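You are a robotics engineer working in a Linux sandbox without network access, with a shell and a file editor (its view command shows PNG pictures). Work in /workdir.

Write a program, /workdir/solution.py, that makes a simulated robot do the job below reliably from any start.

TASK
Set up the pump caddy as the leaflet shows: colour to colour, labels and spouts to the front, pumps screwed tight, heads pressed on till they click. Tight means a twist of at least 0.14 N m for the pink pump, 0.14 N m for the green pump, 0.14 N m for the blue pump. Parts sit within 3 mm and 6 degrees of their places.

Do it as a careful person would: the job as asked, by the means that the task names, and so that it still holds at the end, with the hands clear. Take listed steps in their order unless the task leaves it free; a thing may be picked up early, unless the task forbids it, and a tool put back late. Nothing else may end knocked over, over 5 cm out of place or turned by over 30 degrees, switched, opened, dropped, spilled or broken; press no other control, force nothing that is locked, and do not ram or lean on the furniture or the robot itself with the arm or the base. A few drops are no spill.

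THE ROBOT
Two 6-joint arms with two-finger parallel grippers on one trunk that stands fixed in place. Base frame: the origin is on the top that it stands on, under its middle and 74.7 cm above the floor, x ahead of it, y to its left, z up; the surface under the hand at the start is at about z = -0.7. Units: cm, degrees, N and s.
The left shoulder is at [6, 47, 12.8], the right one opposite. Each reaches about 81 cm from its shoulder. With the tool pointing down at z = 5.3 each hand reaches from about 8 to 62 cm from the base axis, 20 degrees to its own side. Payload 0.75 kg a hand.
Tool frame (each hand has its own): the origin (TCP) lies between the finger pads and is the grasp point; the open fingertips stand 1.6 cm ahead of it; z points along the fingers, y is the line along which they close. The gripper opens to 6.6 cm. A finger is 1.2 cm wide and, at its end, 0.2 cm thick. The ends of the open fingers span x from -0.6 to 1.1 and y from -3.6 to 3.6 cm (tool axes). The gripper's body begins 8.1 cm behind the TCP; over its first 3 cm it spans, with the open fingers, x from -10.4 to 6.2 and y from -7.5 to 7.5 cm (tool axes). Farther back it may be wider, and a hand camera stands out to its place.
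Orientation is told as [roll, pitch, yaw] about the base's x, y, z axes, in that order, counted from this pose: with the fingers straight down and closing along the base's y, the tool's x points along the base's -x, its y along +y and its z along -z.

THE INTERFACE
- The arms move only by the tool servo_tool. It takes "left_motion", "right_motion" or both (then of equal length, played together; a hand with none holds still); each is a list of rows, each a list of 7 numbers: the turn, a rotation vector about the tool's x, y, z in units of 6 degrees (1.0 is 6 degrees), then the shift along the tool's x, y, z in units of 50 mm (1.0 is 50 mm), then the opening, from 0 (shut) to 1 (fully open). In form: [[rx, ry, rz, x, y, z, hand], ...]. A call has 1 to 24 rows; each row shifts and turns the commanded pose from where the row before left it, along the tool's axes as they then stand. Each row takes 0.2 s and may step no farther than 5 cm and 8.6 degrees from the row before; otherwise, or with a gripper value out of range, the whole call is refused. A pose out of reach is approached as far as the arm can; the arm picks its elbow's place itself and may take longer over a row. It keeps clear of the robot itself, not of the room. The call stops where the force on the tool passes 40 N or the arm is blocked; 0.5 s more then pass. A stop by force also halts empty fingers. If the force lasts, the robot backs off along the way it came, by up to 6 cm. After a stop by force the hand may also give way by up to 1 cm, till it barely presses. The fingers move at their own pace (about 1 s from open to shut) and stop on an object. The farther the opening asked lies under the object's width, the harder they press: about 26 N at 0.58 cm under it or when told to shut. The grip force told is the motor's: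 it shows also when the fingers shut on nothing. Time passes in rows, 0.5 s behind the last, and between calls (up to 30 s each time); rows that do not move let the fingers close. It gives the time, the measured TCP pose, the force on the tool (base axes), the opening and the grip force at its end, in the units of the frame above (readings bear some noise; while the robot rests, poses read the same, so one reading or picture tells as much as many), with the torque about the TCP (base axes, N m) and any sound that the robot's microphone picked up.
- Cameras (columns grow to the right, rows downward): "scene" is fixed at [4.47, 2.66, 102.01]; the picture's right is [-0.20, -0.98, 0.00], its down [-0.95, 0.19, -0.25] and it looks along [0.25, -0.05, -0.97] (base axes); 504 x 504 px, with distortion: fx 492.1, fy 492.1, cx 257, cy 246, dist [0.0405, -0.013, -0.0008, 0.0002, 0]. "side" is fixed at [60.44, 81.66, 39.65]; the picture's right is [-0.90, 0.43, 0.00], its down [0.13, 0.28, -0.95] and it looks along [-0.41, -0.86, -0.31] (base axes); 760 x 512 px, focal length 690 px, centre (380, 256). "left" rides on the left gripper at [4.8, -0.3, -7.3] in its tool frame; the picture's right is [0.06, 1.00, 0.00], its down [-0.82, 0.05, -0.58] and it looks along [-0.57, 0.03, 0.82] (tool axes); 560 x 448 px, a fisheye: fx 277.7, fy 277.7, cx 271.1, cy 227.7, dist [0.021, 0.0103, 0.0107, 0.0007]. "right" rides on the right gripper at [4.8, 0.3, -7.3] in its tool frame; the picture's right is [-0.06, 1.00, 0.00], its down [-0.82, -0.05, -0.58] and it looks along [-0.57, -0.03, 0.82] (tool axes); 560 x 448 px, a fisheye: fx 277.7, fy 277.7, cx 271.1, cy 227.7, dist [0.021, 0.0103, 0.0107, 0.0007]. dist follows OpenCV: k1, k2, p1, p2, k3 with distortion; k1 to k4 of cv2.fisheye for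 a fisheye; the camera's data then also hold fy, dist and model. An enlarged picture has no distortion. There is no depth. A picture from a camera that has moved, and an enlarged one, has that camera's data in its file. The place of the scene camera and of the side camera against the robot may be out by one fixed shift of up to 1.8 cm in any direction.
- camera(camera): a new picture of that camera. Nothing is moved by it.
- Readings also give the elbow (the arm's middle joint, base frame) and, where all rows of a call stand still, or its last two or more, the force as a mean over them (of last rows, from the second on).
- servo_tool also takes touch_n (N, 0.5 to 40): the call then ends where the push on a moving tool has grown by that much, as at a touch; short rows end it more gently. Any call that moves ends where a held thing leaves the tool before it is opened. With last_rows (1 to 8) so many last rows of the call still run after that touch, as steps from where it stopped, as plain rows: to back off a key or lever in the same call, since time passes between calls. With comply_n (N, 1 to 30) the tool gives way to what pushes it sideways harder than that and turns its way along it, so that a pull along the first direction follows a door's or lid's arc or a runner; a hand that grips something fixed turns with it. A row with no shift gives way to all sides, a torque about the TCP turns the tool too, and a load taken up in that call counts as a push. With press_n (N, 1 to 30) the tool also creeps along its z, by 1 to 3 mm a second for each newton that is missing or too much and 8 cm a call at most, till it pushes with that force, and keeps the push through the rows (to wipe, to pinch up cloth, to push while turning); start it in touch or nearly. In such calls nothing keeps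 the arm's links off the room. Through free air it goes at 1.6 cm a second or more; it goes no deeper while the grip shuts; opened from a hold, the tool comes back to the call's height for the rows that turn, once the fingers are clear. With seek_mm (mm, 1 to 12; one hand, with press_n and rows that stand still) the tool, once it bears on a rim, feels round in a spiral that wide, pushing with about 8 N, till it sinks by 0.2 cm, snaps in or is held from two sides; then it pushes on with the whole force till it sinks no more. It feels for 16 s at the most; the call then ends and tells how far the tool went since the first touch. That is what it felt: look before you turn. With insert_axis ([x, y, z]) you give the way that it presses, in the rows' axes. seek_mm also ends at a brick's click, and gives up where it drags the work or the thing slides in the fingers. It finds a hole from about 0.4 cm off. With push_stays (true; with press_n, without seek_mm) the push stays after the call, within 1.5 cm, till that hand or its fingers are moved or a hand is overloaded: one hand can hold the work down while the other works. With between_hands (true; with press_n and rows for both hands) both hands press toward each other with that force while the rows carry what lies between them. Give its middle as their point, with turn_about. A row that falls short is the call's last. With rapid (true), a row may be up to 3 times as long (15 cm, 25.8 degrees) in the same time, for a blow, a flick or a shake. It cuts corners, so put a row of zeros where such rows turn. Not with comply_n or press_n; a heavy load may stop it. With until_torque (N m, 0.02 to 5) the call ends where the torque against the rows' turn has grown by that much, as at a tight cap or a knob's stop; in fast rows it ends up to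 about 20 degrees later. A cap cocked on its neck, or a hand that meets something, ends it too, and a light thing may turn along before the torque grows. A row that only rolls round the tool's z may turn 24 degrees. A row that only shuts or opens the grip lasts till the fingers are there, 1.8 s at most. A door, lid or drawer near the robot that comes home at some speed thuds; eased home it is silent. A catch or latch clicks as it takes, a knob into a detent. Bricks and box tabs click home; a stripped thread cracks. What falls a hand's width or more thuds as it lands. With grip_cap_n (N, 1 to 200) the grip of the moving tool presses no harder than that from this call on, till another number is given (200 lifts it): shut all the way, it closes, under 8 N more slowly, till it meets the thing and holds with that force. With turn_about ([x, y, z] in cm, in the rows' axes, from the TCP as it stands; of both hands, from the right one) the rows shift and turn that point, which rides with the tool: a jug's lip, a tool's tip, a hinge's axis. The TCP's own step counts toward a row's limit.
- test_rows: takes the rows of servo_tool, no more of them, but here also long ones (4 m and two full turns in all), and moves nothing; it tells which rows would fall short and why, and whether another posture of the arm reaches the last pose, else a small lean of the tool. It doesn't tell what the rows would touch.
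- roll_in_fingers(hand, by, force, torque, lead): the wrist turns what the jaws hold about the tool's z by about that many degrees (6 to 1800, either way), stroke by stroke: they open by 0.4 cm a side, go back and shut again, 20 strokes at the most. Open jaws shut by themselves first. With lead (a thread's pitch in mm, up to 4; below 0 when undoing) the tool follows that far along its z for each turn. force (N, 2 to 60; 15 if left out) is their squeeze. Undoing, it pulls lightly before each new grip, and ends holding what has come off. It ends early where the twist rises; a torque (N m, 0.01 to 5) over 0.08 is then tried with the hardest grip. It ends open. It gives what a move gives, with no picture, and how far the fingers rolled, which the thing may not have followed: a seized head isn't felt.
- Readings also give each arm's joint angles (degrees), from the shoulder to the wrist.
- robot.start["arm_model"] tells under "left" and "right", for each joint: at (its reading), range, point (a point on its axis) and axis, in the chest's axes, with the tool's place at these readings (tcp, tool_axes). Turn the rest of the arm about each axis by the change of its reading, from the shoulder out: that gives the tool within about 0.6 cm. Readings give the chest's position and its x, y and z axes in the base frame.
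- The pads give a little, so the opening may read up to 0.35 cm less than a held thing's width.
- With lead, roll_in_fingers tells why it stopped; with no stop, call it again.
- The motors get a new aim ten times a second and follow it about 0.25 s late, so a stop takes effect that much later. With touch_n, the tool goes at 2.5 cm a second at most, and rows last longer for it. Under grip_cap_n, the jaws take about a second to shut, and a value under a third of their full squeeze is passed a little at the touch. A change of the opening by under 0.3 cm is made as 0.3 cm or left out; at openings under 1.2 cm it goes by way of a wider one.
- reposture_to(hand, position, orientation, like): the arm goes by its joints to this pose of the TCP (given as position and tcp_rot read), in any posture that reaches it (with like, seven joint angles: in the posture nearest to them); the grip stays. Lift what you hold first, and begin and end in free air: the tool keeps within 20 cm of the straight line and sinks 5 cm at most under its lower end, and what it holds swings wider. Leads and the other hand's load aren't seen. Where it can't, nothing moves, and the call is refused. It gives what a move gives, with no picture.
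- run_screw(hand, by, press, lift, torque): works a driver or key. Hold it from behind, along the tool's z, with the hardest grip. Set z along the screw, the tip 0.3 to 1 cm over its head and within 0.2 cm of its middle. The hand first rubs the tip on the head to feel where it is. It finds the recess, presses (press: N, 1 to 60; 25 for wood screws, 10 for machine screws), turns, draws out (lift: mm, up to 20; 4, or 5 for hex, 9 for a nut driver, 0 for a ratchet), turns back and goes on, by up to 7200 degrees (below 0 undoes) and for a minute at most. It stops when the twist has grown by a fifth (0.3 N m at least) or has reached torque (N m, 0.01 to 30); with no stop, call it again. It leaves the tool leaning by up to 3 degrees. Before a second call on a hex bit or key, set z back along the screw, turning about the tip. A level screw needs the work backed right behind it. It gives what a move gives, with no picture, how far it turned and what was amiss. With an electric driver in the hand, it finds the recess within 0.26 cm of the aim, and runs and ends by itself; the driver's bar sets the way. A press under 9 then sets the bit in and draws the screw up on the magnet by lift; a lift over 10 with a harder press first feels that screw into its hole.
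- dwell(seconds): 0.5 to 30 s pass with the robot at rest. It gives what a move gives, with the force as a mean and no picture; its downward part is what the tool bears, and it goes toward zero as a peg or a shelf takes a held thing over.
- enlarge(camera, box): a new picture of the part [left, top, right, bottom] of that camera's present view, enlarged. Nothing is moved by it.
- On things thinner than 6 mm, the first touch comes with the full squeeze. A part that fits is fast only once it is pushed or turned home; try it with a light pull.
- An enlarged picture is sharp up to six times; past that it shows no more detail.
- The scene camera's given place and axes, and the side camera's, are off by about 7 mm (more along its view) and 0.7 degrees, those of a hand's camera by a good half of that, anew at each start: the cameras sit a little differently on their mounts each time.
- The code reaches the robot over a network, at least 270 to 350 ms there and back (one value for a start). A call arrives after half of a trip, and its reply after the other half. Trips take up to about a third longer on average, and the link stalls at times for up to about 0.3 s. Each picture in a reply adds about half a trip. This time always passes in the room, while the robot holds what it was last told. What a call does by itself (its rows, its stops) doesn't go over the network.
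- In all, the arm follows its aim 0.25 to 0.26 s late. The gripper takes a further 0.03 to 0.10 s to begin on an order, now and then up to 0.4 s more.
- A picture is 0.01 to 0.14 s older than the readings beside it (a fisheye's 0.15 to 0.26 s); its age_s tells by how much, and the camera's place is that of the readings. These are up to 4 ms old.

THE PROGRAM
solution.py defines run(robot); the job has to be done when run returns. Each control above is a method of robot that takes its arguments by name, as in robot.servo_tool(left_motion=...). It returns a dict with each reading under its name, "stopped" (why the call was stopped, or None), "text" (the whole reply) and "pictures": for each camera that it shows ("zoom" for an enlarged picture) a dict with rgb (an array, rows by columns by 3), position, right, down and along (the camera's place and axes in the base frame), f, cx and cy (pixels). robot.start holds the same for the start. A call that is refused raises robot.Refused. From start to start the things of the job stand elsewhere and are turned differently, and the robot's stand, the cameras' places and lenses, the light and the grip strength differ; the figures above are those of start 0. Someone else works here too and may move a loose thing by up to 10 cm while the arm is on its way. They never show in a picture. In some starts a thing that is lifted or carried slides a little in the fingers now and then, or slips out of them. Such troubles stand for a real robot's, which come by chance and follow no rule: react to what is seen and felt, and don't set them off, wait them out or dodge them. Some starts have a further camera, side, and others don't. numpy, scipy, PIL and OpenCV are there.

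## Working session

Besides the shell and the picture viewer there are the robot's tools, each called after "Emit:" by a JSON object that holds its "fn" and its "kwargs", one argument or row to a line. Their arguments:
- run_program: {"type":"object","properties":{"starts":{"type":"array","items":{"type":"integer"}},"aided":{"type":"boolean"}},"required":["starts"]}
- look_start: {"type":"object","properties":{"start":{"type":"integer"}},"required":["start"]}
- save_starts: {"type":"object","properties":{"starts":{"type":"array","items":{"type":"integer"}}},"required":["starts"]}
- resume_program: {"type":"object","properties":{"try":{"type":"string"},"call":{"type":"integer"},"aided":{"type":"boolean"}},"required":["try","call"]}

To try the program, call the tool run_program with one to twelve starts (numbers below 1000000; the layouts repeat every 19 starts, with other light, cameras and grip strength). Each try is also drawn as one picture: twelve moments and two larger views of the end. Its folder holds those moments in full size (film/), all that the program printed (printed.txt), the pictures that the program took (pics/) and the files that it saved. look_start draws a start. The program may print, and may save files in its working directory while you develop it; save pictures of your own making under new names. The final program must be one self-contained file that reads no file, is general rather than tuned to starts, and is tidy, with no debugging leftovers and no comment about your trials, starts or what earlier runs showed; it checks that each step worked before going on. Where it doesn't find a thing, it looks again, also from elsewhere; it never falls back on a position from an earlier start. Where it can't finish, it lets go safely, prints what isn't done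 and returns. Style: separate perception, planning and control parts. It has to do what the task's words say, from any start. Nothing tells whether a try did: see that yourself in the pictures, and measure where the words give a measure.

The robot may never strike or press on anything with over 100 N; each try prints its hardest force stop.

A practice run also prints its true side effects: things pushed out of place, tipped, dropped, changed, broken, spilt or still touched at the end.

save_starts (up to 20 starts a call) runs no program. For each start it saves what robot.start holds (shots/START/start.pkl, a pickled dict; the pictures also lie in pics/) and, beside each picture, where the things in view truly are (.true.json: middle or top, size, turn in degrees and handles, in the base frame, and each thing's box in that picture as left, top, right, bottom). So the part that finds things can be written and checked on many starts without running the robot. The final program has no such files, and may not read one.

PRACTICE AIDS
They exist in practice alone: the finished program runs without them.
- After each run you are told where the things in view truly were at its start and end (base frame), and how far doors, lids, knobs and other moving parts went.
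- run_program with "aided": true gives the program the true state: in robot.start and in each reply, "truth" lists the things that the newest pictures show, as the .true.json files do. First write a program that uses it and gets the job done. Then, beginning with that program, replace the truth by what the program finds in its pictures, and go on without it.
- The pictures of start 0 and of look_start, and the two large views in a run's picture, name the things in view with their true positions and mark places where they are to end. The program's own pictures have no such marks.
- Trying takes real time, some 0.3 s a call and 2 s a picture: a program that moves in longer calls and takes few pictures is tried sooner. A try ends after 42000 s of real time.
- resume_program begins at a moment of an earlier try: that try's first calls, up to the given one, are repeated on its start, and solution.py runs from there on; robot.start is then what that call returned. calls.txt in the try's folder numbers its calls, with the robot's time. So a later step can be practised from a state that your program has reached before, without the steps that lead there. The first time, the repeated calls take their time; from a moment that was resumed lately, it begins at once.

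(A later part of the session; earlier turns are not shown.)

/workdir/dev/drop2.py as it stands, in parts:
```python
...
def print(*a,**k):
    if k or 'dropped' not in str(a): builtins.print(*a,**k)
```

Emit:
{"fn": "run_program", "kwargs": {
  "starts": [486,487,488,489,490,491,492,493,494,495,496,497]
}}

```text
start 486: the program ran to its end; ended at 1114 s after 586 calls; force stops 0; side effects: none; picture: runs/043_start486/film.png
truly, at the start (base frame, cm): pink shampoo bottle middle [36.6, 21.2, 6.1], turned 107.0 degrees; green conditioner bottle middle [46.9, 13.6, 6.1], turned -100.0 degrees; blue body wash bottle middle [26.4, 24.1, 6.1], turned 152.0 degrees; drip trough middle [45.9, -14.3, 1.9], turned 77.0 degrees; pink pump middle [25.2, -29.8, 7.1], turned -91.0 degrees; pink pump head middle [31.0, -21.5, 2.0], turned 177.0 degrees; green pump middle [39.2, -30.0, 7.1], turned -91.0 degrees; green pump head middle [23.5, -23.0, 2.0], turned 38.0 degrees; blue pump middle [32.2, -29.9, 7.1], turned -91.0 degrees; blue pump head middle [37.8, -22.0, 2.0], turned -91.0 degrees; pump caddy middle [28.4, -4.4, 2.7], turned -91.0 degrees; caddy work board middle [44.4, -4.5, 4.6], turned -91.0 degrees; caddy leaflet middle [61.4, 1.3, 14.1], turned -91.0 degrees; orange coupling middle [30.7, 37.4, 1.7], turned -99.0 degrees; green coupling middle [21.3, 37.4, 1.7], turned -99.0 degrees
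truly, at the end (base frame, cm): pink shampoo bottle middle [31.0, 2.8, 6.9], turned -91.0 degrees; green conditioner bottle middle [31.0, -4.4, 6.9], turned -92.0 degrees; blue body wash bottle middle [30.9, -11.6, 6.9], turned -92.0 degrees; drip trough middle [24.9, -4.2, 4.5], turned 89.0 degrees; pink pump middle [31.0, 2.8, 8.7], turned -71.0 degrees; pink pump head middle [29.6, 2.8, 14.4], turned -90.0 degrees; green pump middle [31.0, -4.4, 8.7], turned -53.0 degrees; green pump head middle [29.5, -4.4, 14.5], turned -91.0 degrees; blue pump middle [30.9, -11.6, 8.7], turned -54.0 degrees; blue pump head middle [29.4, -11.5, 14.4], turned -91.0 degrees; blue pyjama shorts middle [31.6, -65.3, 3.3], its own corners (two of the hem, then the upper outer ends) [[30.5, -70.1, 0.1], [42.3, -69.6, 0.1], [43.8, -58.7, 0.4], [28.9, -56.0, 0.3]], the middle of its top edge [39.2, -63.2, 0.1], 19% lying open; blue coupling middle [26.1, 43.4, 1.7], turned -99.0 degrees; pink coupling middle [35.5, 43.3, 1.7], turned -99.0 degrees; dosing pump middle [46.3, 63.0, 6.3], turned -91.0 degrees; orange coupling middle [30.7, 37.4, 1.7], turned -99.0 degrees; green coupling middle [21.3, 37.4, 1.7], turned -99.0 degrees
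The pump caddy is set up. Twist read on the pumps: pink 0.27, green 0.30, blue 0.26 N m.

start 487: the program ran to its end; ended at 1110 s after 596 calls; force stops 0; side effects: none; picture: runs/043_start487/film.png
truly, at the start (base frame, cm): pink shampoo bottle middle [50.6, 20.2, 5.7], turned 33.0 degrees; green conditioner bottle middle [21.4, 17.0, 5.7], turned -12.0 degrees; blue body wash bottle middle [46.3, 5.9, 5.7], turned -61.0 degrees; drip trough middle [45.9, -7.4, 1.4], turned 67.0 degrees; pink pump middle [23.8, -31.4, 6.6], turned -96.0 degrees; pink pump head middle [29.9, -24.5, 1.6], turned 140.0 degrees; green pump middle [37.7, -32.8, 6.6], turned -96.0 degrees; green pump head middle [23.1, -23.3, 1.6], turned -96.0 degrees; blue pump middle [30.8, -32.1, 6.6], turned -96.0 degrees; blue pump head middle [37.0, -24.7, 1.6], turned -96.0 degrees; pump caddy middle [29.3, -6.3, 2.2], turned -96.0 degrees; caddy work board middle [45.2, -7.9, 4.2], turned -96.0 degrees; caddy leaflet middle [62.6, -3.6, 13.7], turned -96.0 degrees; orange coupling middle [35.2, 35.0, 1.2], turned -104.0 degrees; green coupling middle [25.9, 36.0, 1.2], turned -104.0 degrees; inlet block middle [52.1, 37.2, 4.3], turned -96.0 degrees
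truly, at the end (base frame, cm): pink shampoo bottle middle [32.5, 0.5, 6.5], turned -96.0 degrees; green conditioner bottle middle [31.8, -6.6, 6.5], turned -97.0 degrees; blue body wash bottle middle [31.1, -13.8, 6.5], turned -97.0 degrees; drip trough middle [25.8, -6.0, 4.0], turned 84.0 degrees; pink pump middle [32.5, 0.5, 8.3], turned -86.0 degrees; pink pump head middle [31.1, 0.7, 13.9], turned -96.0 degrees; green pump middle [31.8, -6.6, 8.3], turned -103.0 degrees; green pump head middle [30.3, -6.4, 13.9], turned -96.0 degrees; blue pump middle [31.1, -13.8, 8.3], turned -73.0 degrees; blue pump head middle [29.7, -13.6, 13.9], turned -95.0 degrees; blue pyjama shorts middle [27.0, -67.3, 2.8], its own corners (two of the hem, then the upper outer ends) [[25.5, -72.0, -0.4], [37.3, -72.5, -0.4], [39.8, -61.8, 0.0], [25.2, -57.8, -0.2]], the middle of its top edge [34.9, -65.9, -0.4], 19% lying open; blue coupling middle [31.1, 41.5, 1.2], turned -104.0 degrees; green coupling middle [25.9, 36.0, 1.2], turned -104.0 degrees; pink coupling middle [40.5, 40.6, 1.2], turned -104.0 degrees; orange coupling middle [35.2, 35.0, 1.2], turned -104.0 degrees; dosing pump middle [53.0, 59.2, 5.9], turned -96.0 degrees
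The pump caddy is set up. Twist read on the pumps: pink 0.27, green 0.27, blue 0.25 N m.

start 488: the program ran to its end; ended at 974 s after 553 calls; force stops 0; side effects: none; picture: runs/043_start488/film.png
truly, at the start (base frame, cm): pink shampoo bottle middle [12.4, 13.8, 4.7], turned -119.0 degrees; green conditioner bottle middle [39.8, 17.0, 5.6], turned -2.0 degrees; blue body wash bottle middle [35.8, 8.9, 5.6], turned -44.0 degrees; drip trough middle [36.9, -14.9, 1.4], turned -86.0 degrees; pink pump middle [14.9, -32.9, 6.6], turned -104.0 degrees; pink pump head middle [22.2, -26.5, 1.5], turned -104.0 degrees; green pump middle [28.4, -36.4, 6.6], turned -104.0 degrees; green pump head middle [15.4, -24.8, 1.5], turned -104.0 degrees; blue pump middle [21.6, -34.7, 6.6], turned -104.0 degrees; blue pump head middle [29.0, -28.2, 1.5], turned -104.0 degrees; blue coupling middle [32.9, 38.0, 1.2], turned -112.0 degrees; pink coupling middle [42.0, 35.7, 1.2], turned -112.0 degrees; dosing pump middle [57.1, 52.3, 5.8], turned -104.0 degrees; orange coupling middle [36.0, 31.1, 1.2], turned -112.0 degrees; green coupling middle [26.9, 33.4, 1.2], turned -112.0 degrees; inlet block middle [53.0, 30.7, 4.3], turned -104.0 degrees
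truly, at the end (base frame, cm): pink shampoo bottle middle [28.2, -2.6, 6.4], turned -104.0 degrees; green conditioner bottle middle [26.5, -9.6, 6.4], turned -105.0 degrees; blue body wash bottle middle [24.8, -16.6, 6.4], turned -104.0 degrees; drip trough middle [20.6, -8.3, 4.0], turned -104.0 degrees; pink pump middle [28.2, -2.6, 8.2], turned -59.0 degrees; pink pump head middle [26.8, -2.2, 13.9], turned -104.0 degrees; green pump middle [26.5, -9.6, 8.2], turned -78.0 degrees; green pump head middle [25.0, -9.2, 13.9], turned -104.0 degrees; blue pump middle [24.8, -16.6, 8.2], turned -57.0 degrees; blue pump head middle [23.4, -16.2, 14.0], turned -104.0 degrees; blue pyjama shorts middle [12.7, -68.9, 2.7], its own corners (two of the hem, then the upper outer ends) [[10.6, -73.3, -0.4], [22.2, -75.6, -0.4], [26.2, -65.4, -0.1], [12.3, -59.2, -0.2]], the middle of its top edge [20.7, -68.7, -0.4], 19% lying open; blue coupling middle [32.9, 38.0, 1.2], turned -112.0 degrees; green coupling middle [26.9, 33.4, 1.2], turned -112.0 degrees; pink coupling middle [42.0, 35.7, 1.2], turned -112.0 degrees; orange coupling middle [36.0, 31.1, 1.2], turned -112.0 degrees; dosing pump middle [57.1, 52.3, 5.8], turned -104.0 degrees
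The pump caddy is set up. Twist read on the pumps: pink 0.31, green 0.26, blue 0.26 N m.

start 489: the program ran to its end; ended at 1219 s after 630 calls; force stops 0; side effects: none; picture: runs/043_start489/film.png
truly, at the start (base frame, cm): pink shampoo bottle middle [12.9, 17.7, 1.5], turned 133.0 degrees; green conditioner bottle middle [36.3, 27.4, 5.2], turned -176.0 degrees; blue body wash bottle middle [45.5, 28.4, 5.2], turned -60.0 degrees; drip trough middle [47.5, -7.9, 0.9], turned -90.0 degrees; pink pump middle [24.3, -25.8, 6.1], turned -93.0 degrees; pink pump head middle [30.2, -18.1, 1.1], turned -93.0 degrees; green pump middle [38.3, -26.4, 6.1], turned -93.0 degrees; green pump head middle [21.3, -19.0, 1.1], turned -55.0 degrees; blue pump middle [31.3, -26.1, 6.1], turned -93.0 degrees; blue pump head middle [37.2, -18.4, 1.1], turned -93.0 degrees; pump caddy middle [28.4, -0.5, 1.7], turned -93.0 degrees; caddy work board middle [44.4, -1.2, 3.7], turned -93.0 degrees; caddy leaflet middle [61.5, 4.1, 13.2], turned -93.0 degrees; orange coupling middle [32.2, 41.2, 0.7], turned -101.0 degrees; green coupling middle [22.8, 41.6, 0.7], turned -101.0 degrees
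truly, at the end (base frame, cm): pink shampoo bottle middle [31.3, 6.6, 6.0], turned -95.0 degrees; green conditioner bottle middle [31.1, -0.7, 6.0], turned -93.0 degrees; blue body wash bottle middle [30.7, -7.8, 6.0], turned -95.0 degrees; drip trough middle [25.0, -0.3, 3.5], turned -93.0 degrees; pink pump middle [31.3, 6.6, 7.8], turned -59.0 degrees; pink pump head middle [29.9, 6.7, 13.4], turned -92.0 degrees; green pump middle [31.1, -0.7, 7.8], turned -62.0 degrees; green pump head middle [29.6, -0.6, 13.4], turned -91.0 degrees; blue pump middle [30.7, -7.8, 7.8], turned -63.0 degrees; blue pump head middle [29.2, -7.7, 13.4], turned -92.0 degrees; blue pyjama shorts middle [29.4, -61.5, 2.3], its own corners (two of the hem, then the upper outer ends) [[28.2, -66.2, -0.9], [40.0, -66.1, -0.9], [41.9, -55.3, -0.5], [27.1, -52.1, -0.7]], the middle of its top edge [37.2, -59.7, -0.8], 19% lying open; blue coupling middle [27.8, 47.4, 0.7], turned -101.0 degrees; pink coupling middle [37.2, 46.9, 0.7], turned -101.0 degrees; green coupling middle [22.8, 41.6, 0.7], turned -101.0 degrees; orange coupling middle [32.2, 41.2, 0.7], turned -101.0 degrees; dosing pump middle [48.6, 66.2, 5.4], turned -93.0 degrees
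The pump caddy is set up. Twist read on the pumps: pink 0.26, green 0.25, blue 0.28 N m.

start 490: the program ran to its end; ended at 1048 s after 563 calls; force stops 0; side effects: none; picture: runs/043_start490/film.png
truly, at the start (base frame, cm): pink shampoo bottle middle [42.6, 5.3, 5.7], turned 132.0 degrees; green conditioner bottle middle [40.9, 17.7, 5.7], turned 51.0 degrees; blue body wash bottle middle [20.9, 19.4, 5.7], turned -69.0 degrees; drip trough middle [39.6, -21.3, 1.5], turned -110.0 degrees; pink pump middle [16.0, -33.1, 6.7], turned -99.0 degrees; pink pump head middle [22.7, -26.1, 1.6], turned -99.0 degrees; green pump middle [29.8, -35.3, 6.7], turned -99.0 degrees; green pump head middle [15.8, -25.0, 1.6], turned -99.0 degrees; blue pump middle [22.9, -34.2, 6.7], turned -99.0 degrees; blue pump head middle [29.6, -27.2, 1.6], turned -99.0 degrees; dosing pump middle [50.6, 55.6, 5.9], turned -99.0 degrees; pink coupling middle [37.1, 37.7, 1.3], turned -107.0 degrees; inlet block middle [48.4, 33.6, 4.4], turned -99.0 degrees; blue coupling middle [27.8, 39.2, 1.3], turned -107.0 degrees; doser work board middle [49.7, 57.2, 2.5], turned -99.0 degrees; orange coupling middle [31.5, 32.5, 1.3], turned -107.0 degrees
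truly, at the end (base frame, cm): pink shampoo bottle middle [26.7, -1.7, 6.5], turned -101.0 degrees; green conditioner bottle middle [25.5, -8.9, 6.5], turned -100.0 degrees; blue body wash bottle middle [24.4, -16.0, 6.5], turned -99.0 degrees; drip trough middle [19.6, -8.0, 4.1], turned -99.0 degrees; pink pump middle [26.7, -1.7, 8.3], turned -57.0 degrees; pink pump head middle [25.2, -1.4, 14.0], turned -99.0 degrees; green pump middle [25.5, -8.9, 8.3], turned -87.0 degrees; green pump head middle [24.1, -8.6, 14.0], turned -98.0 degrees; blue pump middle [24.4, -16.0, 8.3], turned -72.0 degrees; blue pump head middle [22.9, -15.7, 14.0], turned -99.0 degrees; blue pyjama shorts middle [17.1, -69.1, 2.9], its own corners (two of the hem, then the upper outer ends) [[15.3, -73.7, -0.3], [27.0, -75.0, -0.3], [30.1, -64.4, 0.0], [15.8, -59.5, -0.1]], the middle of its top edge [25.0, -68.2, -0.3], 19% lying open; blue coupling middle [27.8, 39.2, 1.3], turned -107.0 degrees; dosing pump middle [50.6, 55.6, 5.9], turned -99.0 degrees; pink coupling middle [37.1, 37.7, 1.3], turned -107.0 degrees; green coupling middle [22.2, 34.0, 1.3], turned -107.0 degrees; orange coupling middle [31.5, 32.5, 1.3], turned -107.0 degrees
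The pump caddy is set up. Twist read on the pumps: pink 0.26, green 0.30, blue 0.27 N m.

start 491: the program ran to its end; ended at 1005 s after 568 calls; force stops 0; side effects: none; picture: runs/043_start491/film.png
truly, at the start (base frame, cm): pink shampoo bottle middle [46.3, 19.4, 5.4], turned -174.0 degrees; green conditioner bottle middle [43.4, 9.2, 5.4], turned -144.0 degrees; blue body wash bottle middle [28.9, 9.3, 5.4], turned 141.0 degrees; drip trough middle [41.5, -7.8, 1.1], turned 105.0 degrees; pink pump middle [21.5, -32.4, 6.3], turned -99.0 degrees; pink pump head middle [28.3, -25.4, 1.3], turned -99.0 degrees; green pump middle [35.4, -34.7, 6.3], turned -99.0 degrees; green pump head middle [21.4, -24.3, 1.3], turned -99.0 degrees; blue pump middle [28.4, -33.5, 6.3], turned -99.0 degrees; blue pump head middle [36.9, -28.0, 1.3], turned 74.0 degrees; blue coupling middle [33.7, 39.8, 0.9], turned -107.0 degrees; pink coupling middle [42.9, 38.3, 0.9], turned -107.0 degrees; dosing pump middle [56.6, 56.1, 5.6], turned -99.0 degrees; orange coupling middle [37.3, 33.2, 0.9], turned -107.0 degrees; inlet block middle [54.3, 34.2, 4.0], turned -99.0 degrees; green coupling middle [28.1, 34.7, 0.9], turned -107.0 degrees
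truly, at the end (base frame, cm): pink shampoo bottle middle [32.3, -1.0, 6.2], turned -100.0 degrees; green conditioner bottle middle [31.2, -8.2, 6.2], turned -101.0 degrees; blue body wash bottle middle [30.0, -15.3, 6.2], turned -100.0 degrees; drip trough middle [25.2, -7.1, 3.7], turned 81.0 degrees; pink pump middle [32.3, -1.0, 8.0], turned -63.0 degrees; pink pump head middle [30.9, -0.8, 13.7], turned -99.0 degrees; green pump middle [31.2, -8.2, 8.0], turned -110.0 degrees; green pump head middle [29.7, -7.9, 13.6], turned -99.0 degrees; blue pump middle [30.0, -15.3, 8.0], turned -87.0 degrees; blue pump head middle [28.5, -15.1, 13.7], turned -99.0 degrees; blue pyjama shorts middle [22.4, -68.4, 2.5], its own corners (two of the hem, then the upper outer ends) [[20.6, -73.0, -0.6], [32.4, -74.3, -0.6], [35.5, -63.8, -0.3], [21.2, -58.8, -0.5]], the middle of its top edge [30.3, -67.6, -0.6], 19% lying open; blue coupling middle [33.7, 39.8, 0.9], turned -107.0 degrees; green coupling middle [28.1, 34.7, 0.9], turned -107.0 degrees; pink coupling middle [42.9, 38.3, 0.9], turned -107.0 degrees; orange coupling middle [37.3, 33.2, 0.9], turned -107.0 degrees; dosing pump middle [56.6, 56.1, 5.6], turned -99.0 degrees
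The pump caddy is set up. Twist read on the pumps: pink 0.25, green 0.29, blue 0.27 N m.

start 492: the program ran to its end; ended at 1358 s after 711 calls; force stops 0; side effects: none; picture: runs/043_start492/film.png
truly, at the start (base frame, cm): pink shampoo bottle middle [33.9, 20.1, 5.5], turned 11.0 degrees; green conditioner bottle middle [25.0, 27.9, 5.5], turned -19.0 degrees; blue body wash bottle middle [11.3, 26.2, 1.8], turned -25.0 degrees; drip trough middle [47.2, 1.0, 1.3], turned 82.0 degrees; pink pump middle [28.5, -23.5, 6.5], turned -88.0 degrees; pink pump head middle [33.8, -15.3, 1.4], turned -88.0 degrees; green pump middle [42.5, -23.1, 6.5], turned -88.0 degrees; green pump head middle [26.8, -15.5, 1.4], turned -88.0 degrees; blue pump middle [35.5, -23.3, 6.5], turned -88.0 degrees; blue pump head middle [40.8, -15.1, 1.4], turned -88.0 degrees; pump caddy middle [30.8, 2.1, 2.1], turned -88.0 degrees; caddy work board middle [46.8, 2.5, 4.0], turned -88.0 degrees; caddy leaflet middle [63.5, 9.0, 13.5], turned -88.0 degrees; orange coupling middle [31.5, 43.9, 1.1], turned -96.0 degrees; green coupling middle [22.1, 43.6, 1.1], turned -96.0 degrees
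truly, at the end (base frame, cm): pink shampoo bottle middle [33.2, 9.4, 6.3], turned -90.0 degrees; green conditioner bottle middle [33.3, 2.2, 6.3], turned -89.0 degrees; blue body wash bottle middle [33.6, -5.1, 6.3], turned -89.0 degrees; drip trough middle [27.2, 2.1, 3.9], turned 91.0 degrees; pink pump middle [33.2, 9.4, 8.1], turned -92.0 degrees; pink pump head middle [31.7, 9.4, 13.8], turned -89.0 degrees; green pump middle [33.3, 2.2, 8.1], turned -70.0 degrees; green pump head middle [31.8, 2.2, 13.7], turned -88.0 degrees; blue pump middle [33.6, -5.1, 8.1], turned -76.0 degrees; blue pump head middle [32.0, -5.1, 13.7], turned -88.0 degrees; blue pyjama shorts middle [36.2, -58.7, 2.7], its own corners (two of the hem, then the upper outer ends) [[35.3, -63.5, -0.5], [47.1, -62.6, -0.5], [48.2, -51.6, -0.2], [33.2, -49.5, -0.3]], the middle of its top edge [43.8, -56.3, -0.5], 19% lying open; blue coupling middle [26.7, 49.8, 1.1], turned -96.0 degrees; pink coupling middle [36.1, 50.0, 1.1], turned -96.0 degrees; green coupling middle [22.1, 43.6, 1.1], turned -96.0 degrees; orange coupling middle [31.5, 43.9, 1.1], turned -96.0 degrees; inlet block middle [48.0, 48.1, 4.2], turned -88.0 degrees
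Setback: the trough is not where it was.
The pump caddy is set up. Twist read on the pumps: pink 0.29, green 0.31, blue 0.29 N m.

start 493: the program ran to its end; ended at 1086 s after 601 calls; force stops 0; side effects: none; picture: runs/043_start493/film.png
truly, at the start (base frame, cm): pink shampoo bottle middle [24.4, 18.6, 6.1], turned 1.0 degrees; green conditioner bottle middle [19.3, 10.6, 6.1], turned -37.0 degrees; blue body wash bottle middle [47.1, 17.3, 6.1], turned 89.0 degrees; drip trough middle [44.0, -22.6, 1.9], turned -95.0 degrees; pink pump middle [20.1, -33.3, 7.1], turned -95.0 degrees; pink pump head middle [26.3, -25.9, 2.0], turned -95.0 degrees; green pump middle [34.0, -34.6, 7.1], turned -95.0 degrees; green pump head middle [19.4, -25.2, 2.0], turned -95.0 degrees; blue pump middle [27.0, -34.0, 7.1], turned -95.0 degrees; blue pump head middle [33.3, -26.5, 2.0], turned -95.0 degrees; pump caddy middle [25.5, -8.2, 2.7], turned -95.0 degrees; caddy work board middle [41.4, -9.7, 4.6], turned -95.0 degrees; caddy leaflet middle [58.8, -5.4, 14.1], turned -95.0 degrees; orange coupling middle [31.4, 33.2, 1.7], turned -104.0 degrees; green coupling middle [22.0, 34.1, 1.7], turned -104.0 degrees; blue pyjama shorts middle [23.4, -69.2, 3.3], its own corners (two of the hem, then the upper outer ends) [[21.9, -73.8, 0.1], [33.7, -74.4, 0.1], [36.1, -63.7, 0.4], [21.5, -59.7, 0.3]], the middle of its top edge [31.2, -67.8, 0.1], 19% lying open
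truly, at the end (base frame, cm): pink shampoo bottle middle [28.7, -1.3, 6.9], turned -97.0 degrees; green conditioner bottle middle [28.1, -8.4, 6.9], turned -97.0 degrees; blue body wash bottle middle [27.4, -15.6, 6.9], turned -97.0 degrees; drip trough middle [21.9, -7.9, 4.5], turned -95.0 degrees; pink pump middle [28.7, -1.3, 8.7], turned -75.0 degrees; pink pump head middle [27.2, -1.2, 14.4], turned -96.0 degrees; green pump middle [28.1, -8.4, 8.7], turned -101.0 degrees; green pump head middle [26.6, -8.3, 14.5], turned -96.0 degrees; blue pump middle [27.4, -15.6, 8.7], turned -99.0 degrees; blue pump head middle [25.9, -15.5, 14.4], turned -96.0 degrees; blue pyjama shorts middle [23.4, -69.2, 3.3], its own corners (two of the hem, then the upper outer ends) [[21.9, -73.8, 0.1], [33.7, -74.4, 0.1], [36.1, -63.7, 0.4], [21.5, -59.7, 0.3]], the middle of its top edge [31.2, -67.8, 0.1], 19% lying open; blue coupling middle [27.3, 39.6, 1.7], turned -104.0 degrees; dosing pump middle [49.1, 57.4, 6.3], turned -95.0 degrees; pink coupling middle [36.6, 38.7, 1.7], turned -104.0 degrees; green coupling middle [22.0, 34.1, 1.7], turned -104.0 degrees; orange coupling middle [31.4, 33.2, 1.7], turned -104.0 degrees
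The pump caddy is set up. Twist read on the pumps: pink 0.27, green 0.29, blue 0.29 N m.

start 494: the program ran to its end; ended at 1193 s after 628 calls; force stops 0; side effects: none; picture: runs/043_start494/film.png
truly, at the start (base frame, cm): pink shampoo bottle middle [31.1, 24.8, 5.4], turned -28.0 degrees; green conditioner bottle middle [39.6, 11.2, 5.4], turned -67.0 degrees; blue body wash bottle middle [42.5, 31.8, 2.6], turned 99.0 degrees; drip trough middle [43.8, -5.8, 1.2], turned -99.0 degrees; pink pump middle [22.7, -28.5, 6.4], turned -99.0 degrees; pink pump head middle [29.3, -21.4, 1.3], turned -99.0 degrees; green pump middle [36.5, -30.5, 6.4], turned -99.0 degrees; green pump head middle [22.4, -20.3, 1.3], turned -99.0 degrees; blue pump middle [29.6, -29.5, 6.4], turned -99.0 degrees; blue pump head middle [36.2, -22.4, 1.3], turned -99.0 degrees; pump caddy middle [29.4, -3.7, 2.0], turned -99.0 degrees; caddy work board middle [45.2, -6.1, 3.9], turned -99.0 degrees; caddy leaflet middle [62.8, -2.6, 13.4], turned -99.0 degrees; orange coupling middle [37.5, 37.3, 1.0], turned -106.0 degrees; green coupling middle [28.2, 38.7, 1.0], turned -106.0 degrees; inlet block middle [54.4, 38.6, 4.1], turned -99.0 degrees
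truly, at the end (base frame, cm): pink shampoo bottle middle [33.0, 3.0, 6.2], turned -100.0 degrees; green conditioner bottle middle [32.0, -4.1, 6.2], turned -100.0 degrees; blue body wash bottle middle [30.9, -11.2, 6.2], turned -100.0 degrees; drip trough middle [26.1, -3.1, 3.8], turned -98.0 degrees; pink pump middle [33.0, 3.0, 8.0], turned -95.0 degrees; pink pump head middle [31.6, 3.2, 13.7], turned -98.0 degrees; green pump middle [32.0, -4.1, 8.0], turned -63.0 degrees; green pump head middle [30.5, -3.9, 13.7], turned -99.0 degrees; blue pump middle [30.9, -11.2, 8.0], turned -50.0 degrees; blue pump head middle [29.4, -11.0, 13.7], turned -99.0 degrees; blue pyjama shorts middle [24.1, -64.5, 2.6], its own corners (two of the hem, then the upper outer ends) [[22.4, -69.0, -0.6], [34.1, -70.2, -0.6], [37.1, -59.6, -0.3], [22.7, -54.9, -0.4]], the middle of its top edge [32.0, -63.5, -0.6], 19% lying open; blue coupling middle [33.7, 43.9, 1.0], turned -107.0 degrees; green coupling middle [28.2, 38.7, 1.0], turned -107.0 degrees; pink coupling middle [43.0, 42.5, 1.0], turned -107.0 degrees; orange coupling middle [37.5, 37.3, 1.0], turned -107.0 degrees; dosing pump middle [56.4, 60.5, 5.6], turned -99.0 degrees
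The pump caddy is set up. Twist read on the pumps: pink 0.30, green 0.28, blue 0.30 N m.

start 495: the program ran to its end; ended at 1144 s after 610 calls; force stops 0; side effects: none; picture: runs/043_start495/film.png
truly, at the start (base frame, cm): pink shampoo bottle middle [38.1, -11.4, 6.1], turned -149.0 degrees; green conditioner bottle middle [9.0, 14.1, 5.2], turned -112.0 degrees; blue body wash bottle middle [35.8, 30.9, 3.3], turned -22.0 degrees; drip trough middle [39.5, 2.1, 1.8], turned 57.0 degrees; pink pump middle [19.5, -31.0, 7.0], turned -94.0 degrees; pink pump head middle [25.5, -23.4, 2.0], turned -94.0 degrees; green pump middle [33.5, -31.9, 7.0], turned -94.0 degrees; green pump head middle [18.5, -23.0, 2.0], turned -94.0 degrees; blue pump middle [26.5, -31.5, 7.0], turned -94.0 degrees; blue pump head middle [32.5, -23.9, 2.0], turned -94.0 degrees; inlet block middle [45.5, 38.4, 4.7], turned -94.0 degrees; dosing pump middle [45.7, 60.5, 6.3], turned -94.0 degrees; pink coupling middle [33.8, 41.4, 1.6], turned -102.0 degrees; tube chart middle [60.7, 51.0, 14.1], turned -94.0 degrees; orange coupling middle [28.7, 35.8, 1.6], turned -102.0 degrees; blue coupling middle [24.4, 42.0, 1.6], turned -102.0 degrees
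truly, at the end (base frame, cm): pink shampoo bottle middle [27.2, 1.2, 6.9], turned -95.0 degrees; green conditioner bottle middle [26.7, -6.0, 6.9], turned -95.0 degrees; blue body wash bottle middle [26.1, -13.2, 6.9], turned -94.0 degrees; drip trough middle [20.6, -5.6, 4.4], turned 86.0 degrees; pink pump middle [27.2, 1.2, 8.7], turned -68.0 degrees; pink pump head middle [25.7, 1.3, 14.4], turned -94.0 degrees; green pump middle [26.7, -6.0, 8.7], turned -91.0 degrees; green pump head middle [25.1, -5.9, 14.3], turned -92.0 degrees; blue pump middle [26.1, -13.2, 8.7], turned -72.0 degrees; blue pump head middle [24.6, -13.1, 14.3], turned -94.0 degrees; blue pyjama shorts middle [23.9, -66.8, 3.2], its own corners (two of the hem, then the upper outer ends) [[22.6, -71.5, 0.1], [34.4, -71.7, 0.1], [36.5, -60.9, 0.4], [21.7, -57.4, 0.2]], the middle of its top edge [31.7, -65.2, 0.1], 19% lying open; blue coupling middle [24.4, 42.0, 1.6], turned -102.0 degrees; dosing pump middle [45.7, 60.5, 6.3], turned -94.0 degrees; pink coupling middle [33.8, 41.4, 1.6], turned -102.0 degrees; orange coupling middle [28.7, 35.8, 1.6], turned -102.0 degrees; green coupling middle [19.3, 36.4, 1.6], turned -102.0 degrees
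The pump caddy is set up. Twist read on the pumps: pink 0.25, green 0.29, blue 0.29 N m.

start 496: the program ran to its end; ended at 1157 s after 613 calls; force stops 0; side effects: none; picture: runs/043_start496/film.png
truly, at the start (base frame, cm): pink shampoo bottle middle [49.3, 18.7, 6.0], turned 6.0 degrees; green conditioner bottle middle [20.2, 16.7, 6.0], turned 150.0 degrees; blue body wash bottle middle [41.4, 16.7, 6.0], turned 76.0 degrees; drip trough middle [42.8, -6.3, 1.7], turned -94.0 degrees; pink pump middle [23.5, -30.4, 6.9], turned -94.0 degrees; pink pump head middle [29.6, -22.9, 1.9], turned -94.0 degrees; green pump middle [37.5, -31.5, 6.9], turned -94.0 degrees; green pump head middle [22.6, -22.4, 1.9], turned -94.0 degrees; blue pump middle [30.5, -31.0, 6.9], turned -94.0 degrees; blue pump head middle [38.1, -21.4, 1.9], turned 134.0 degrees; pump caddy middle [28.4, -5.2, 2.5], turned -94.0 degrees; caddy work board middle [44.3, -6.4, 4.5], turned -94.0 degrees; caddy leaflet middle [61.6, -1.7, 14.0], turned -94.0 degrees; orange coupling middle [33.4, 36.2, 1.5], turned -102.0 degrees; green coupling middle [24.0, 36.9, 1.5], turned -102.0 degrees
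truly, at the end (base frame, cm): pink shampoo bottle middle [31.5, 1.8, 6.8], turned -96.0 degrees; green conditioner bottle middle [31.0, -5.5, 6.8], turned -96.0 degrees; blue body wash bottle middle [30.5, -12.6, 6.8], turned -95.0 degrees; drip trough middle [25.0, -4.9, 4.3], turned -94.0 degrees; pink pump middle [31.5, 1.8, 8.6], turned -78.0 degrees; pink pump head middle [30.0, 1.9, 14.2], turned -95.0 degrees; green pump middle [31.0, -5.5, 8.6], turned -79.0 degrees; green pump head middle [29.5, -5.3, 14.3], turned -94.0 degrees; blue pump middle [30.5, -12.6, 8.6], turned -86.0 degrees; blue pump head middle [29.0, -12.5, 14.3], turned -95.0 degrees; blue pyjama shorts middle [27.6, -66.3, 3.1], its own corners (two of the hem, then the upper outer ends) [[26.2, -70.9, -0.1], [38.0, -71.2, 0.0], [40.2, -60.5, 0.3], [25.5, -56.8, 0.1]], the middle of its top edge [35.4, -64.7, 0.0], 19% lying open; blue coupling middle [29.2, 42.6, 1.5], turned -102.0 degrees; pink coupling middle [38.5, 41.9, 1.5], turned -102.0 degrees; green coupling middle [24.0, 36.9, 1.5], turned -102.0 degrees; dosing pump middle [50.6, 60.8, 6.2], turned -94.0 degrees; orange coupling middle [33.4, 36.2, 1.5], turned -102.0 degrees
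Setback: the trough is not where it was.
The pump caddy is set up. Twist read on the pumps: pink 0.29, green 0.27, blue 0.25 N m.

start 497: the program ran to its end; ended at 1130 s after 628 calls; force stops 0; side effects: none; picture: runs/043_start497/film.png
truly, at the start (base frame, cm): pink shampoo bottle middle [13.3, 18.5, 4.9], turned 164.0 degrees; green conditioner bottle middle [43.5, -5.1, 5.8], turned 44.0 degrees; blue body wash bottle middle [44.0, 27.1, 5.8], turned -84.0 degrees; drip trough middle [42.9, 12.2, 1.6], turned 89.0 degrees; pink pump middle [24.8, -27.8, 6.8], turned -91.0 degrees; pink pump head middle [29.7, -18.1, 1.7], turned 156.0 degrees; green pump middle [38.8, -27.9, 6.8], turned -91.0 degrees; green pump head middle [23.4, -19.8, 1.7], turned -91.0 degrees; blue pump middle [31.8, -27.8, 6.8], turned -91.0 degrees; blue pump head middle [37.4, -19.9, 1.7], turned -91.0 degrees; pump caddy middle [28.1, -2.3, 2.4], turned -91.0 degrees; caddy work board middle [44.1, -2.5, 4.3], turned -91.0 degrees; caddy leaflet middle [61.0, 3.4, 13.8], turned -91.0 degrees; orange coupling middle [30.4, 39.4, 1.4], turned -99.0 degrees; green coupling middle [21.0, 39.5, 1.4], turned -99.0 degrees; inlet block middle [47.0, 43.0, 4.5], turned -91.0 degrees
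truly, at the end (base frame, cm): pink shampoo bottle middle [30.8, 4.9, 6.6], turned -92.0 degrees; green conditioner bottle middle [30.7, -2.3, 6.6], turned -92.0 degrees; blue body wash bottle middle [30.6, -9.5, 6.6], turned -93.0 degrees; drip trough middle [24.7, -2.4, 4.2], turned 89.0 degrees; pink pump middle [30.8, 4.9, 8.4], turned -81.0 degrees; pink pump head middle [29.3, 4.9, 14.0], turned -91.0 degrees; green pump middle [30.7, -2.3, 8.4], turned -61.0 degrees; green pump head middle [29.2, -2.3, 14.1], turned -91.0 degrees; blue pump middle [30.6, -9.5, 8.4], turned -80.0 degrees; blue pump head middle [29.1, -9.5, 14.1], turned -90.0 degrees; blue pyjama shorts middle [31.2, -63.2, 3.0], its own corners (two of the hem, then the upper outer ends) [[30.2, -68.0, -0.2], [42.0, -67.5, -0.2], [43.4, -56.6, 0.1], [28.5, -53.9, 0.0]], the middle of its top edge [38.9, -61.2, -0.2], 19% lying open; blue coupling middle [25.7, 45.5, 1.4], turned -99.0 degrees; pink coupling middle [35.1, 45.4, 1.4], turned -99.0 degrees; green coupling middle [21.0, 39.5, 1.4], turned -99.0 degrees; orange coupling middle [30.4, 39.4, 1.4], turned -99.0 degrees; inlet block middle [47.0, 43.0, 4.5], turned -91.0 degrees
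The pump caddy is set up. Twist read on the pumps: pink 0.30, green 0.30, blue 0.26 N m.
```

```bash
cd /workdir; cmp solution.py bak/solution_043.py && echo same; for s in 492 496; do echo == $s; ls runs/043_start$s; sed -n 50,80p runs/043_start$s/calls.txt | cut -c1-140; done; grep -il "thud\|crack" runs/043_start*/calls.txt
```

```text
same
== 492
calls.txt
film
film.png
pics
printed.txt
solution.py
50 118.1 s servo_tool
51 120.2 s servo_tool
52 120.6 s camera
53 126.7 s servo_tool
54 128.2 s servo_tool
55 128.6 s camera
56 129.3 s enlarge
57 131.2 s reposture_to
58 136.9 s servo_tool
59 139.9 s servo_tool
60 140.2 s camera
61 142.0 s servo_tool
62 143.4 s servo_tool
63 145.4 s servo_tool
64 151.3 s servo_tool
65 154.0 s servo_tool
66 154.3 s camera
67 154.9 s enlarge
68 155.7 s enlarge
69 157.1 s reposture_to
70 162.6 s servo_tool
71 162.9 s camera
72 166.9 s servo_tool
73 167.3 s camera
74 169.3 s servo_tool
75 169.7 s camera
76 172.5 s servo_tool
77 174.1 s servo_tool
78 175.6 s servo_tool
79 176.0 s camera
80 177.9 s servo_tool
== 496
calls.txt
film
film.png
pics
printed.txt
solution.py
50 120.4 s servo_tool
51 120.8 s camera
52 126.9 s servo_tool
53 129.3 s servo_tool
54 129.7 s camera
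55 130.3 s enlarge
56 132.3 s reposture_to
57 138.0 s servo_tool
58 140.4 s servo_tool
59 140.8 s camera
60 142.8 s servo_tool
61 143.1 s camera
62 145.0 s servo_tool
63 146.2 s servo_tool
64 148.3 s servo_tool
65 154.0 s servo_tool
66 156.3 s servo_tool
67 156.7 s camera
68 157.3 s enlarge
69 158.2 s enlarge
70 159.7 s reposture_to
71 164.3 s servo_tool
72 164.7 s camera
73 168.5 s servo_tool
74 168.9 s camera
75 170.9 s servo_tool
76 171.3 s camera
77 174.1 s servo_tool
78 175.7 s servo_tool
79 177.7 s servo_tool
80 178.1 s camera
```

View /workdir/runs/043_start492/film.png

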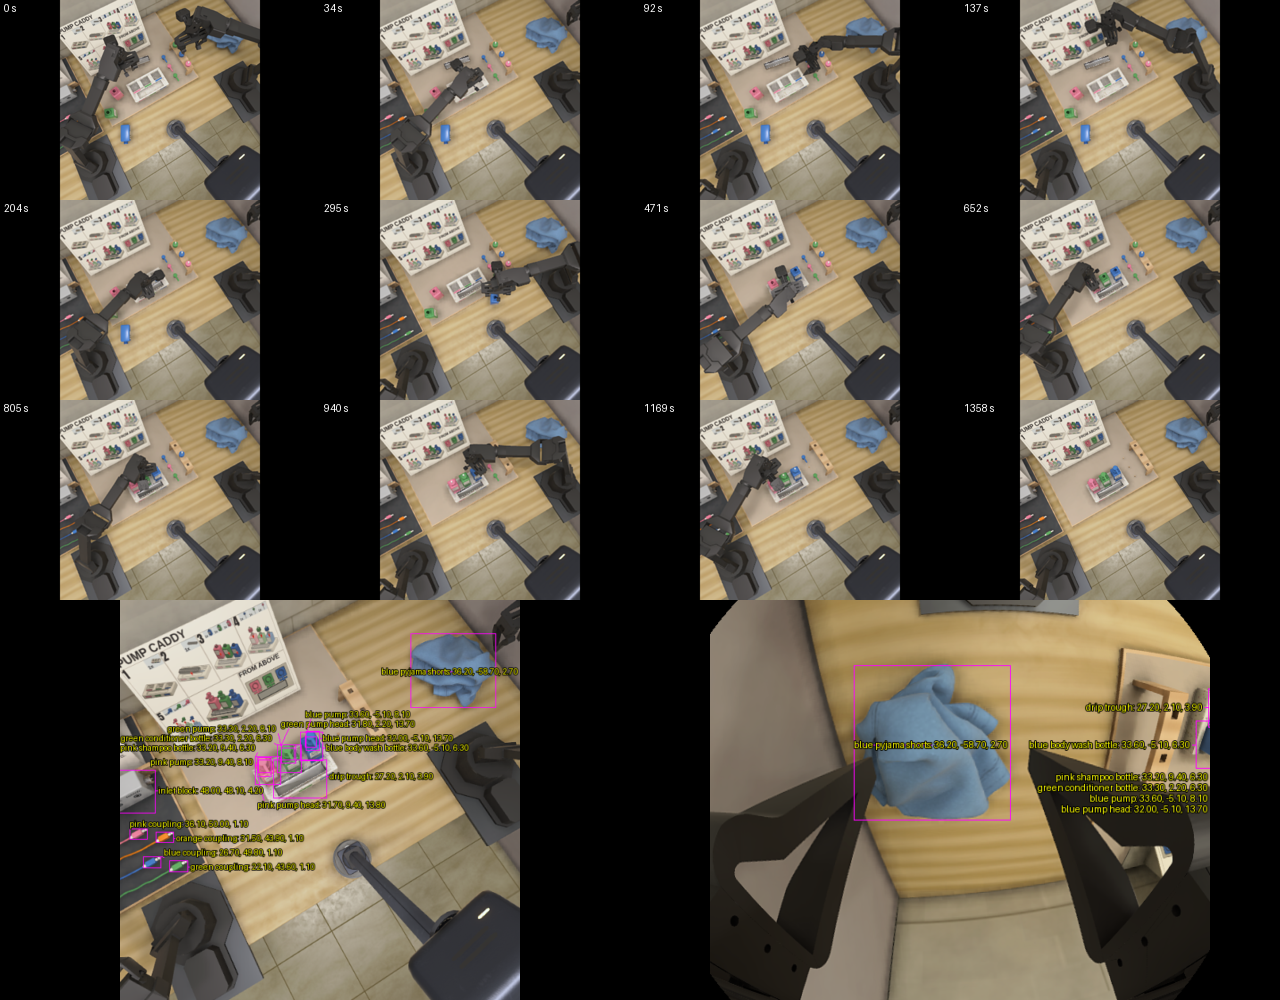

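```bash
cd /workdir && ls runs/043_start492/pics | grep png | sed -n '20,36p' | tr '\n' ' '; echo; ls runs/043_start492/pics | grep png | tail -3 | tr '\n' ' '; python3 - <<'EOF'
import cv2,glob,numpy as np
rows=[]
for s in (492,496):
    f=sorted(glob.glob(f'runs/043_start{s}/pics/*scene.png')); print(s,[x.split('/')[-1] for x in f])
    rows+= [cv2.resize(cv2.imread(x)[20:340,40:400],(400,356)) for x in f[-2:]]
cv2.imwrite('v/moved43.png',np.hstack(rows))
tiles=[]
for s in range(486,498):
    f=sorted(x for x in glob.glob(f'runs/043_start{s}/pics/*.png') if 'left' in x or 'right' in x)
    im=cv2.imread(f[-1]); im=cv2.resize(im[90:370,90:450],(400,311)); cv2.putText(im,str(s),(5,20),0,.7,(0,255,255),2); tiles.append(im)
cv2.imwrite('v/end43.png',np.vstack([np.hstack(tiles[k:k+4]) for k in (0,4,8)]))
EOF
```

```text
024_left.png 027_left.png 031_left.png 035_left.png 039_left.png 043_left.png 048_right.png 051_right.png 055_right.png 059_right.png 063_right.png 067_right.png 071_scene.png 072_zoom.png 077_right.png 085_scene.png 086_zoom.png 
762_right.png 764_right.png 767_right.png 492 ['000_scene.png', '006_scene.png', '010_scene.png', '071_scene.png', '085_scene.png']
496 ['000_scene.png', '008_scene.png', '011_scene.png', '072_scene.png', '088_scene.png']
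```

View /workdir/v/moved43.png

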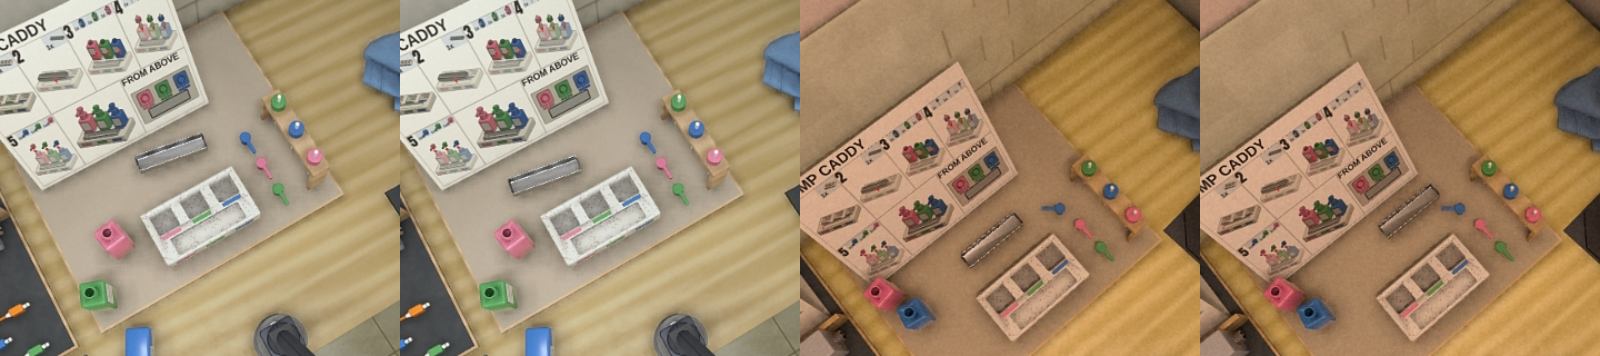

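View /workdir/v/end43.png

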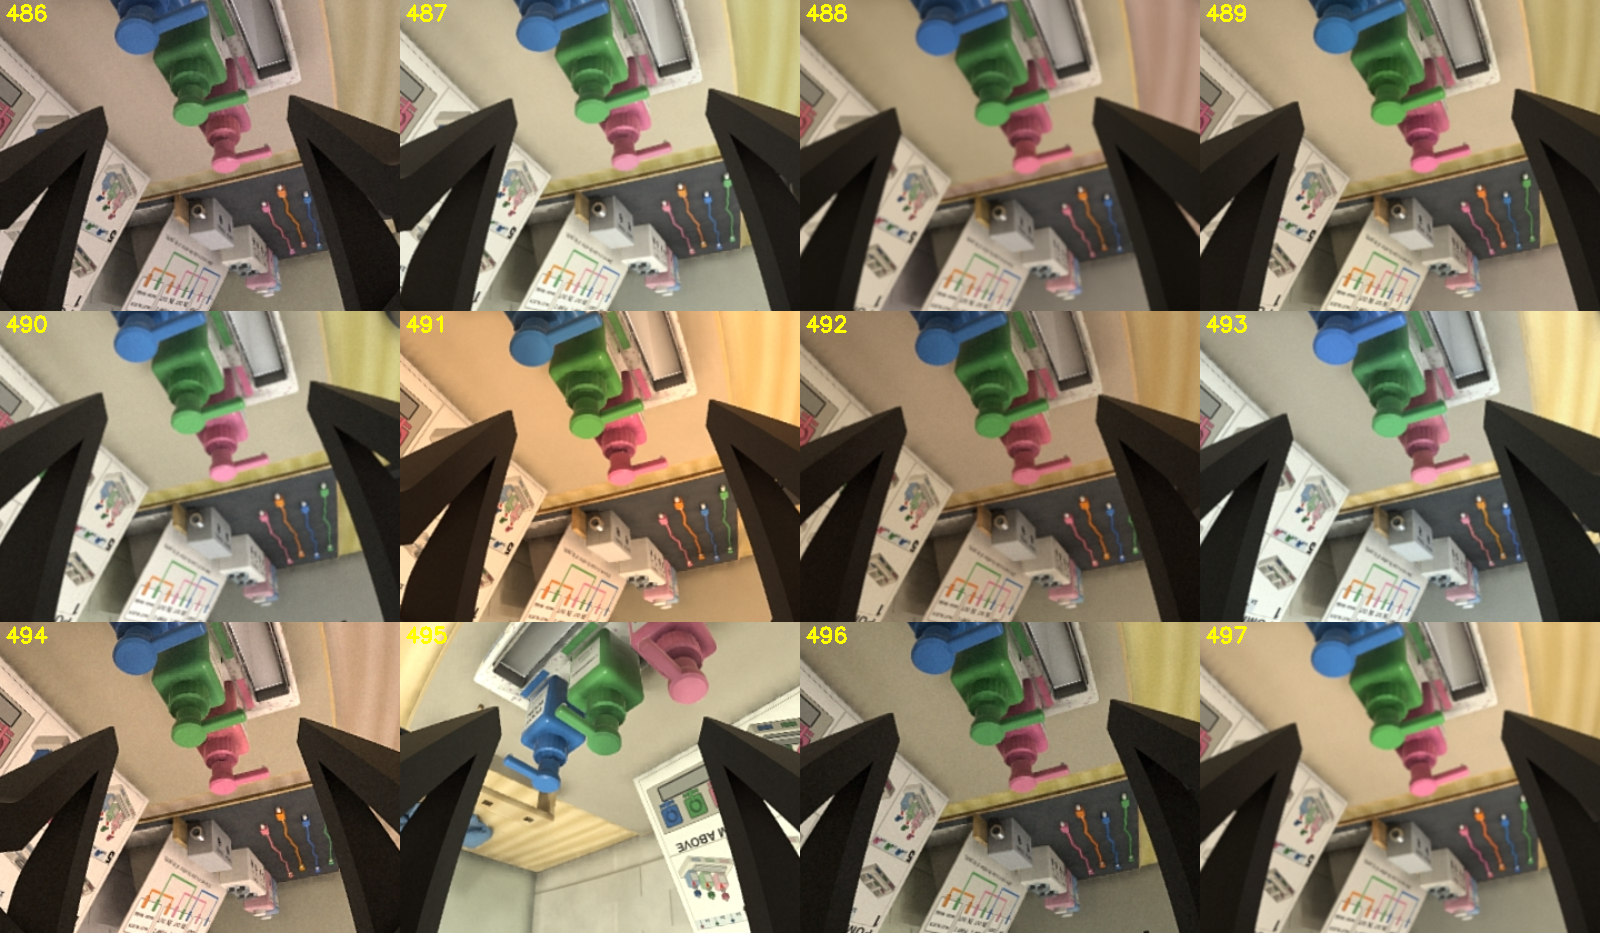

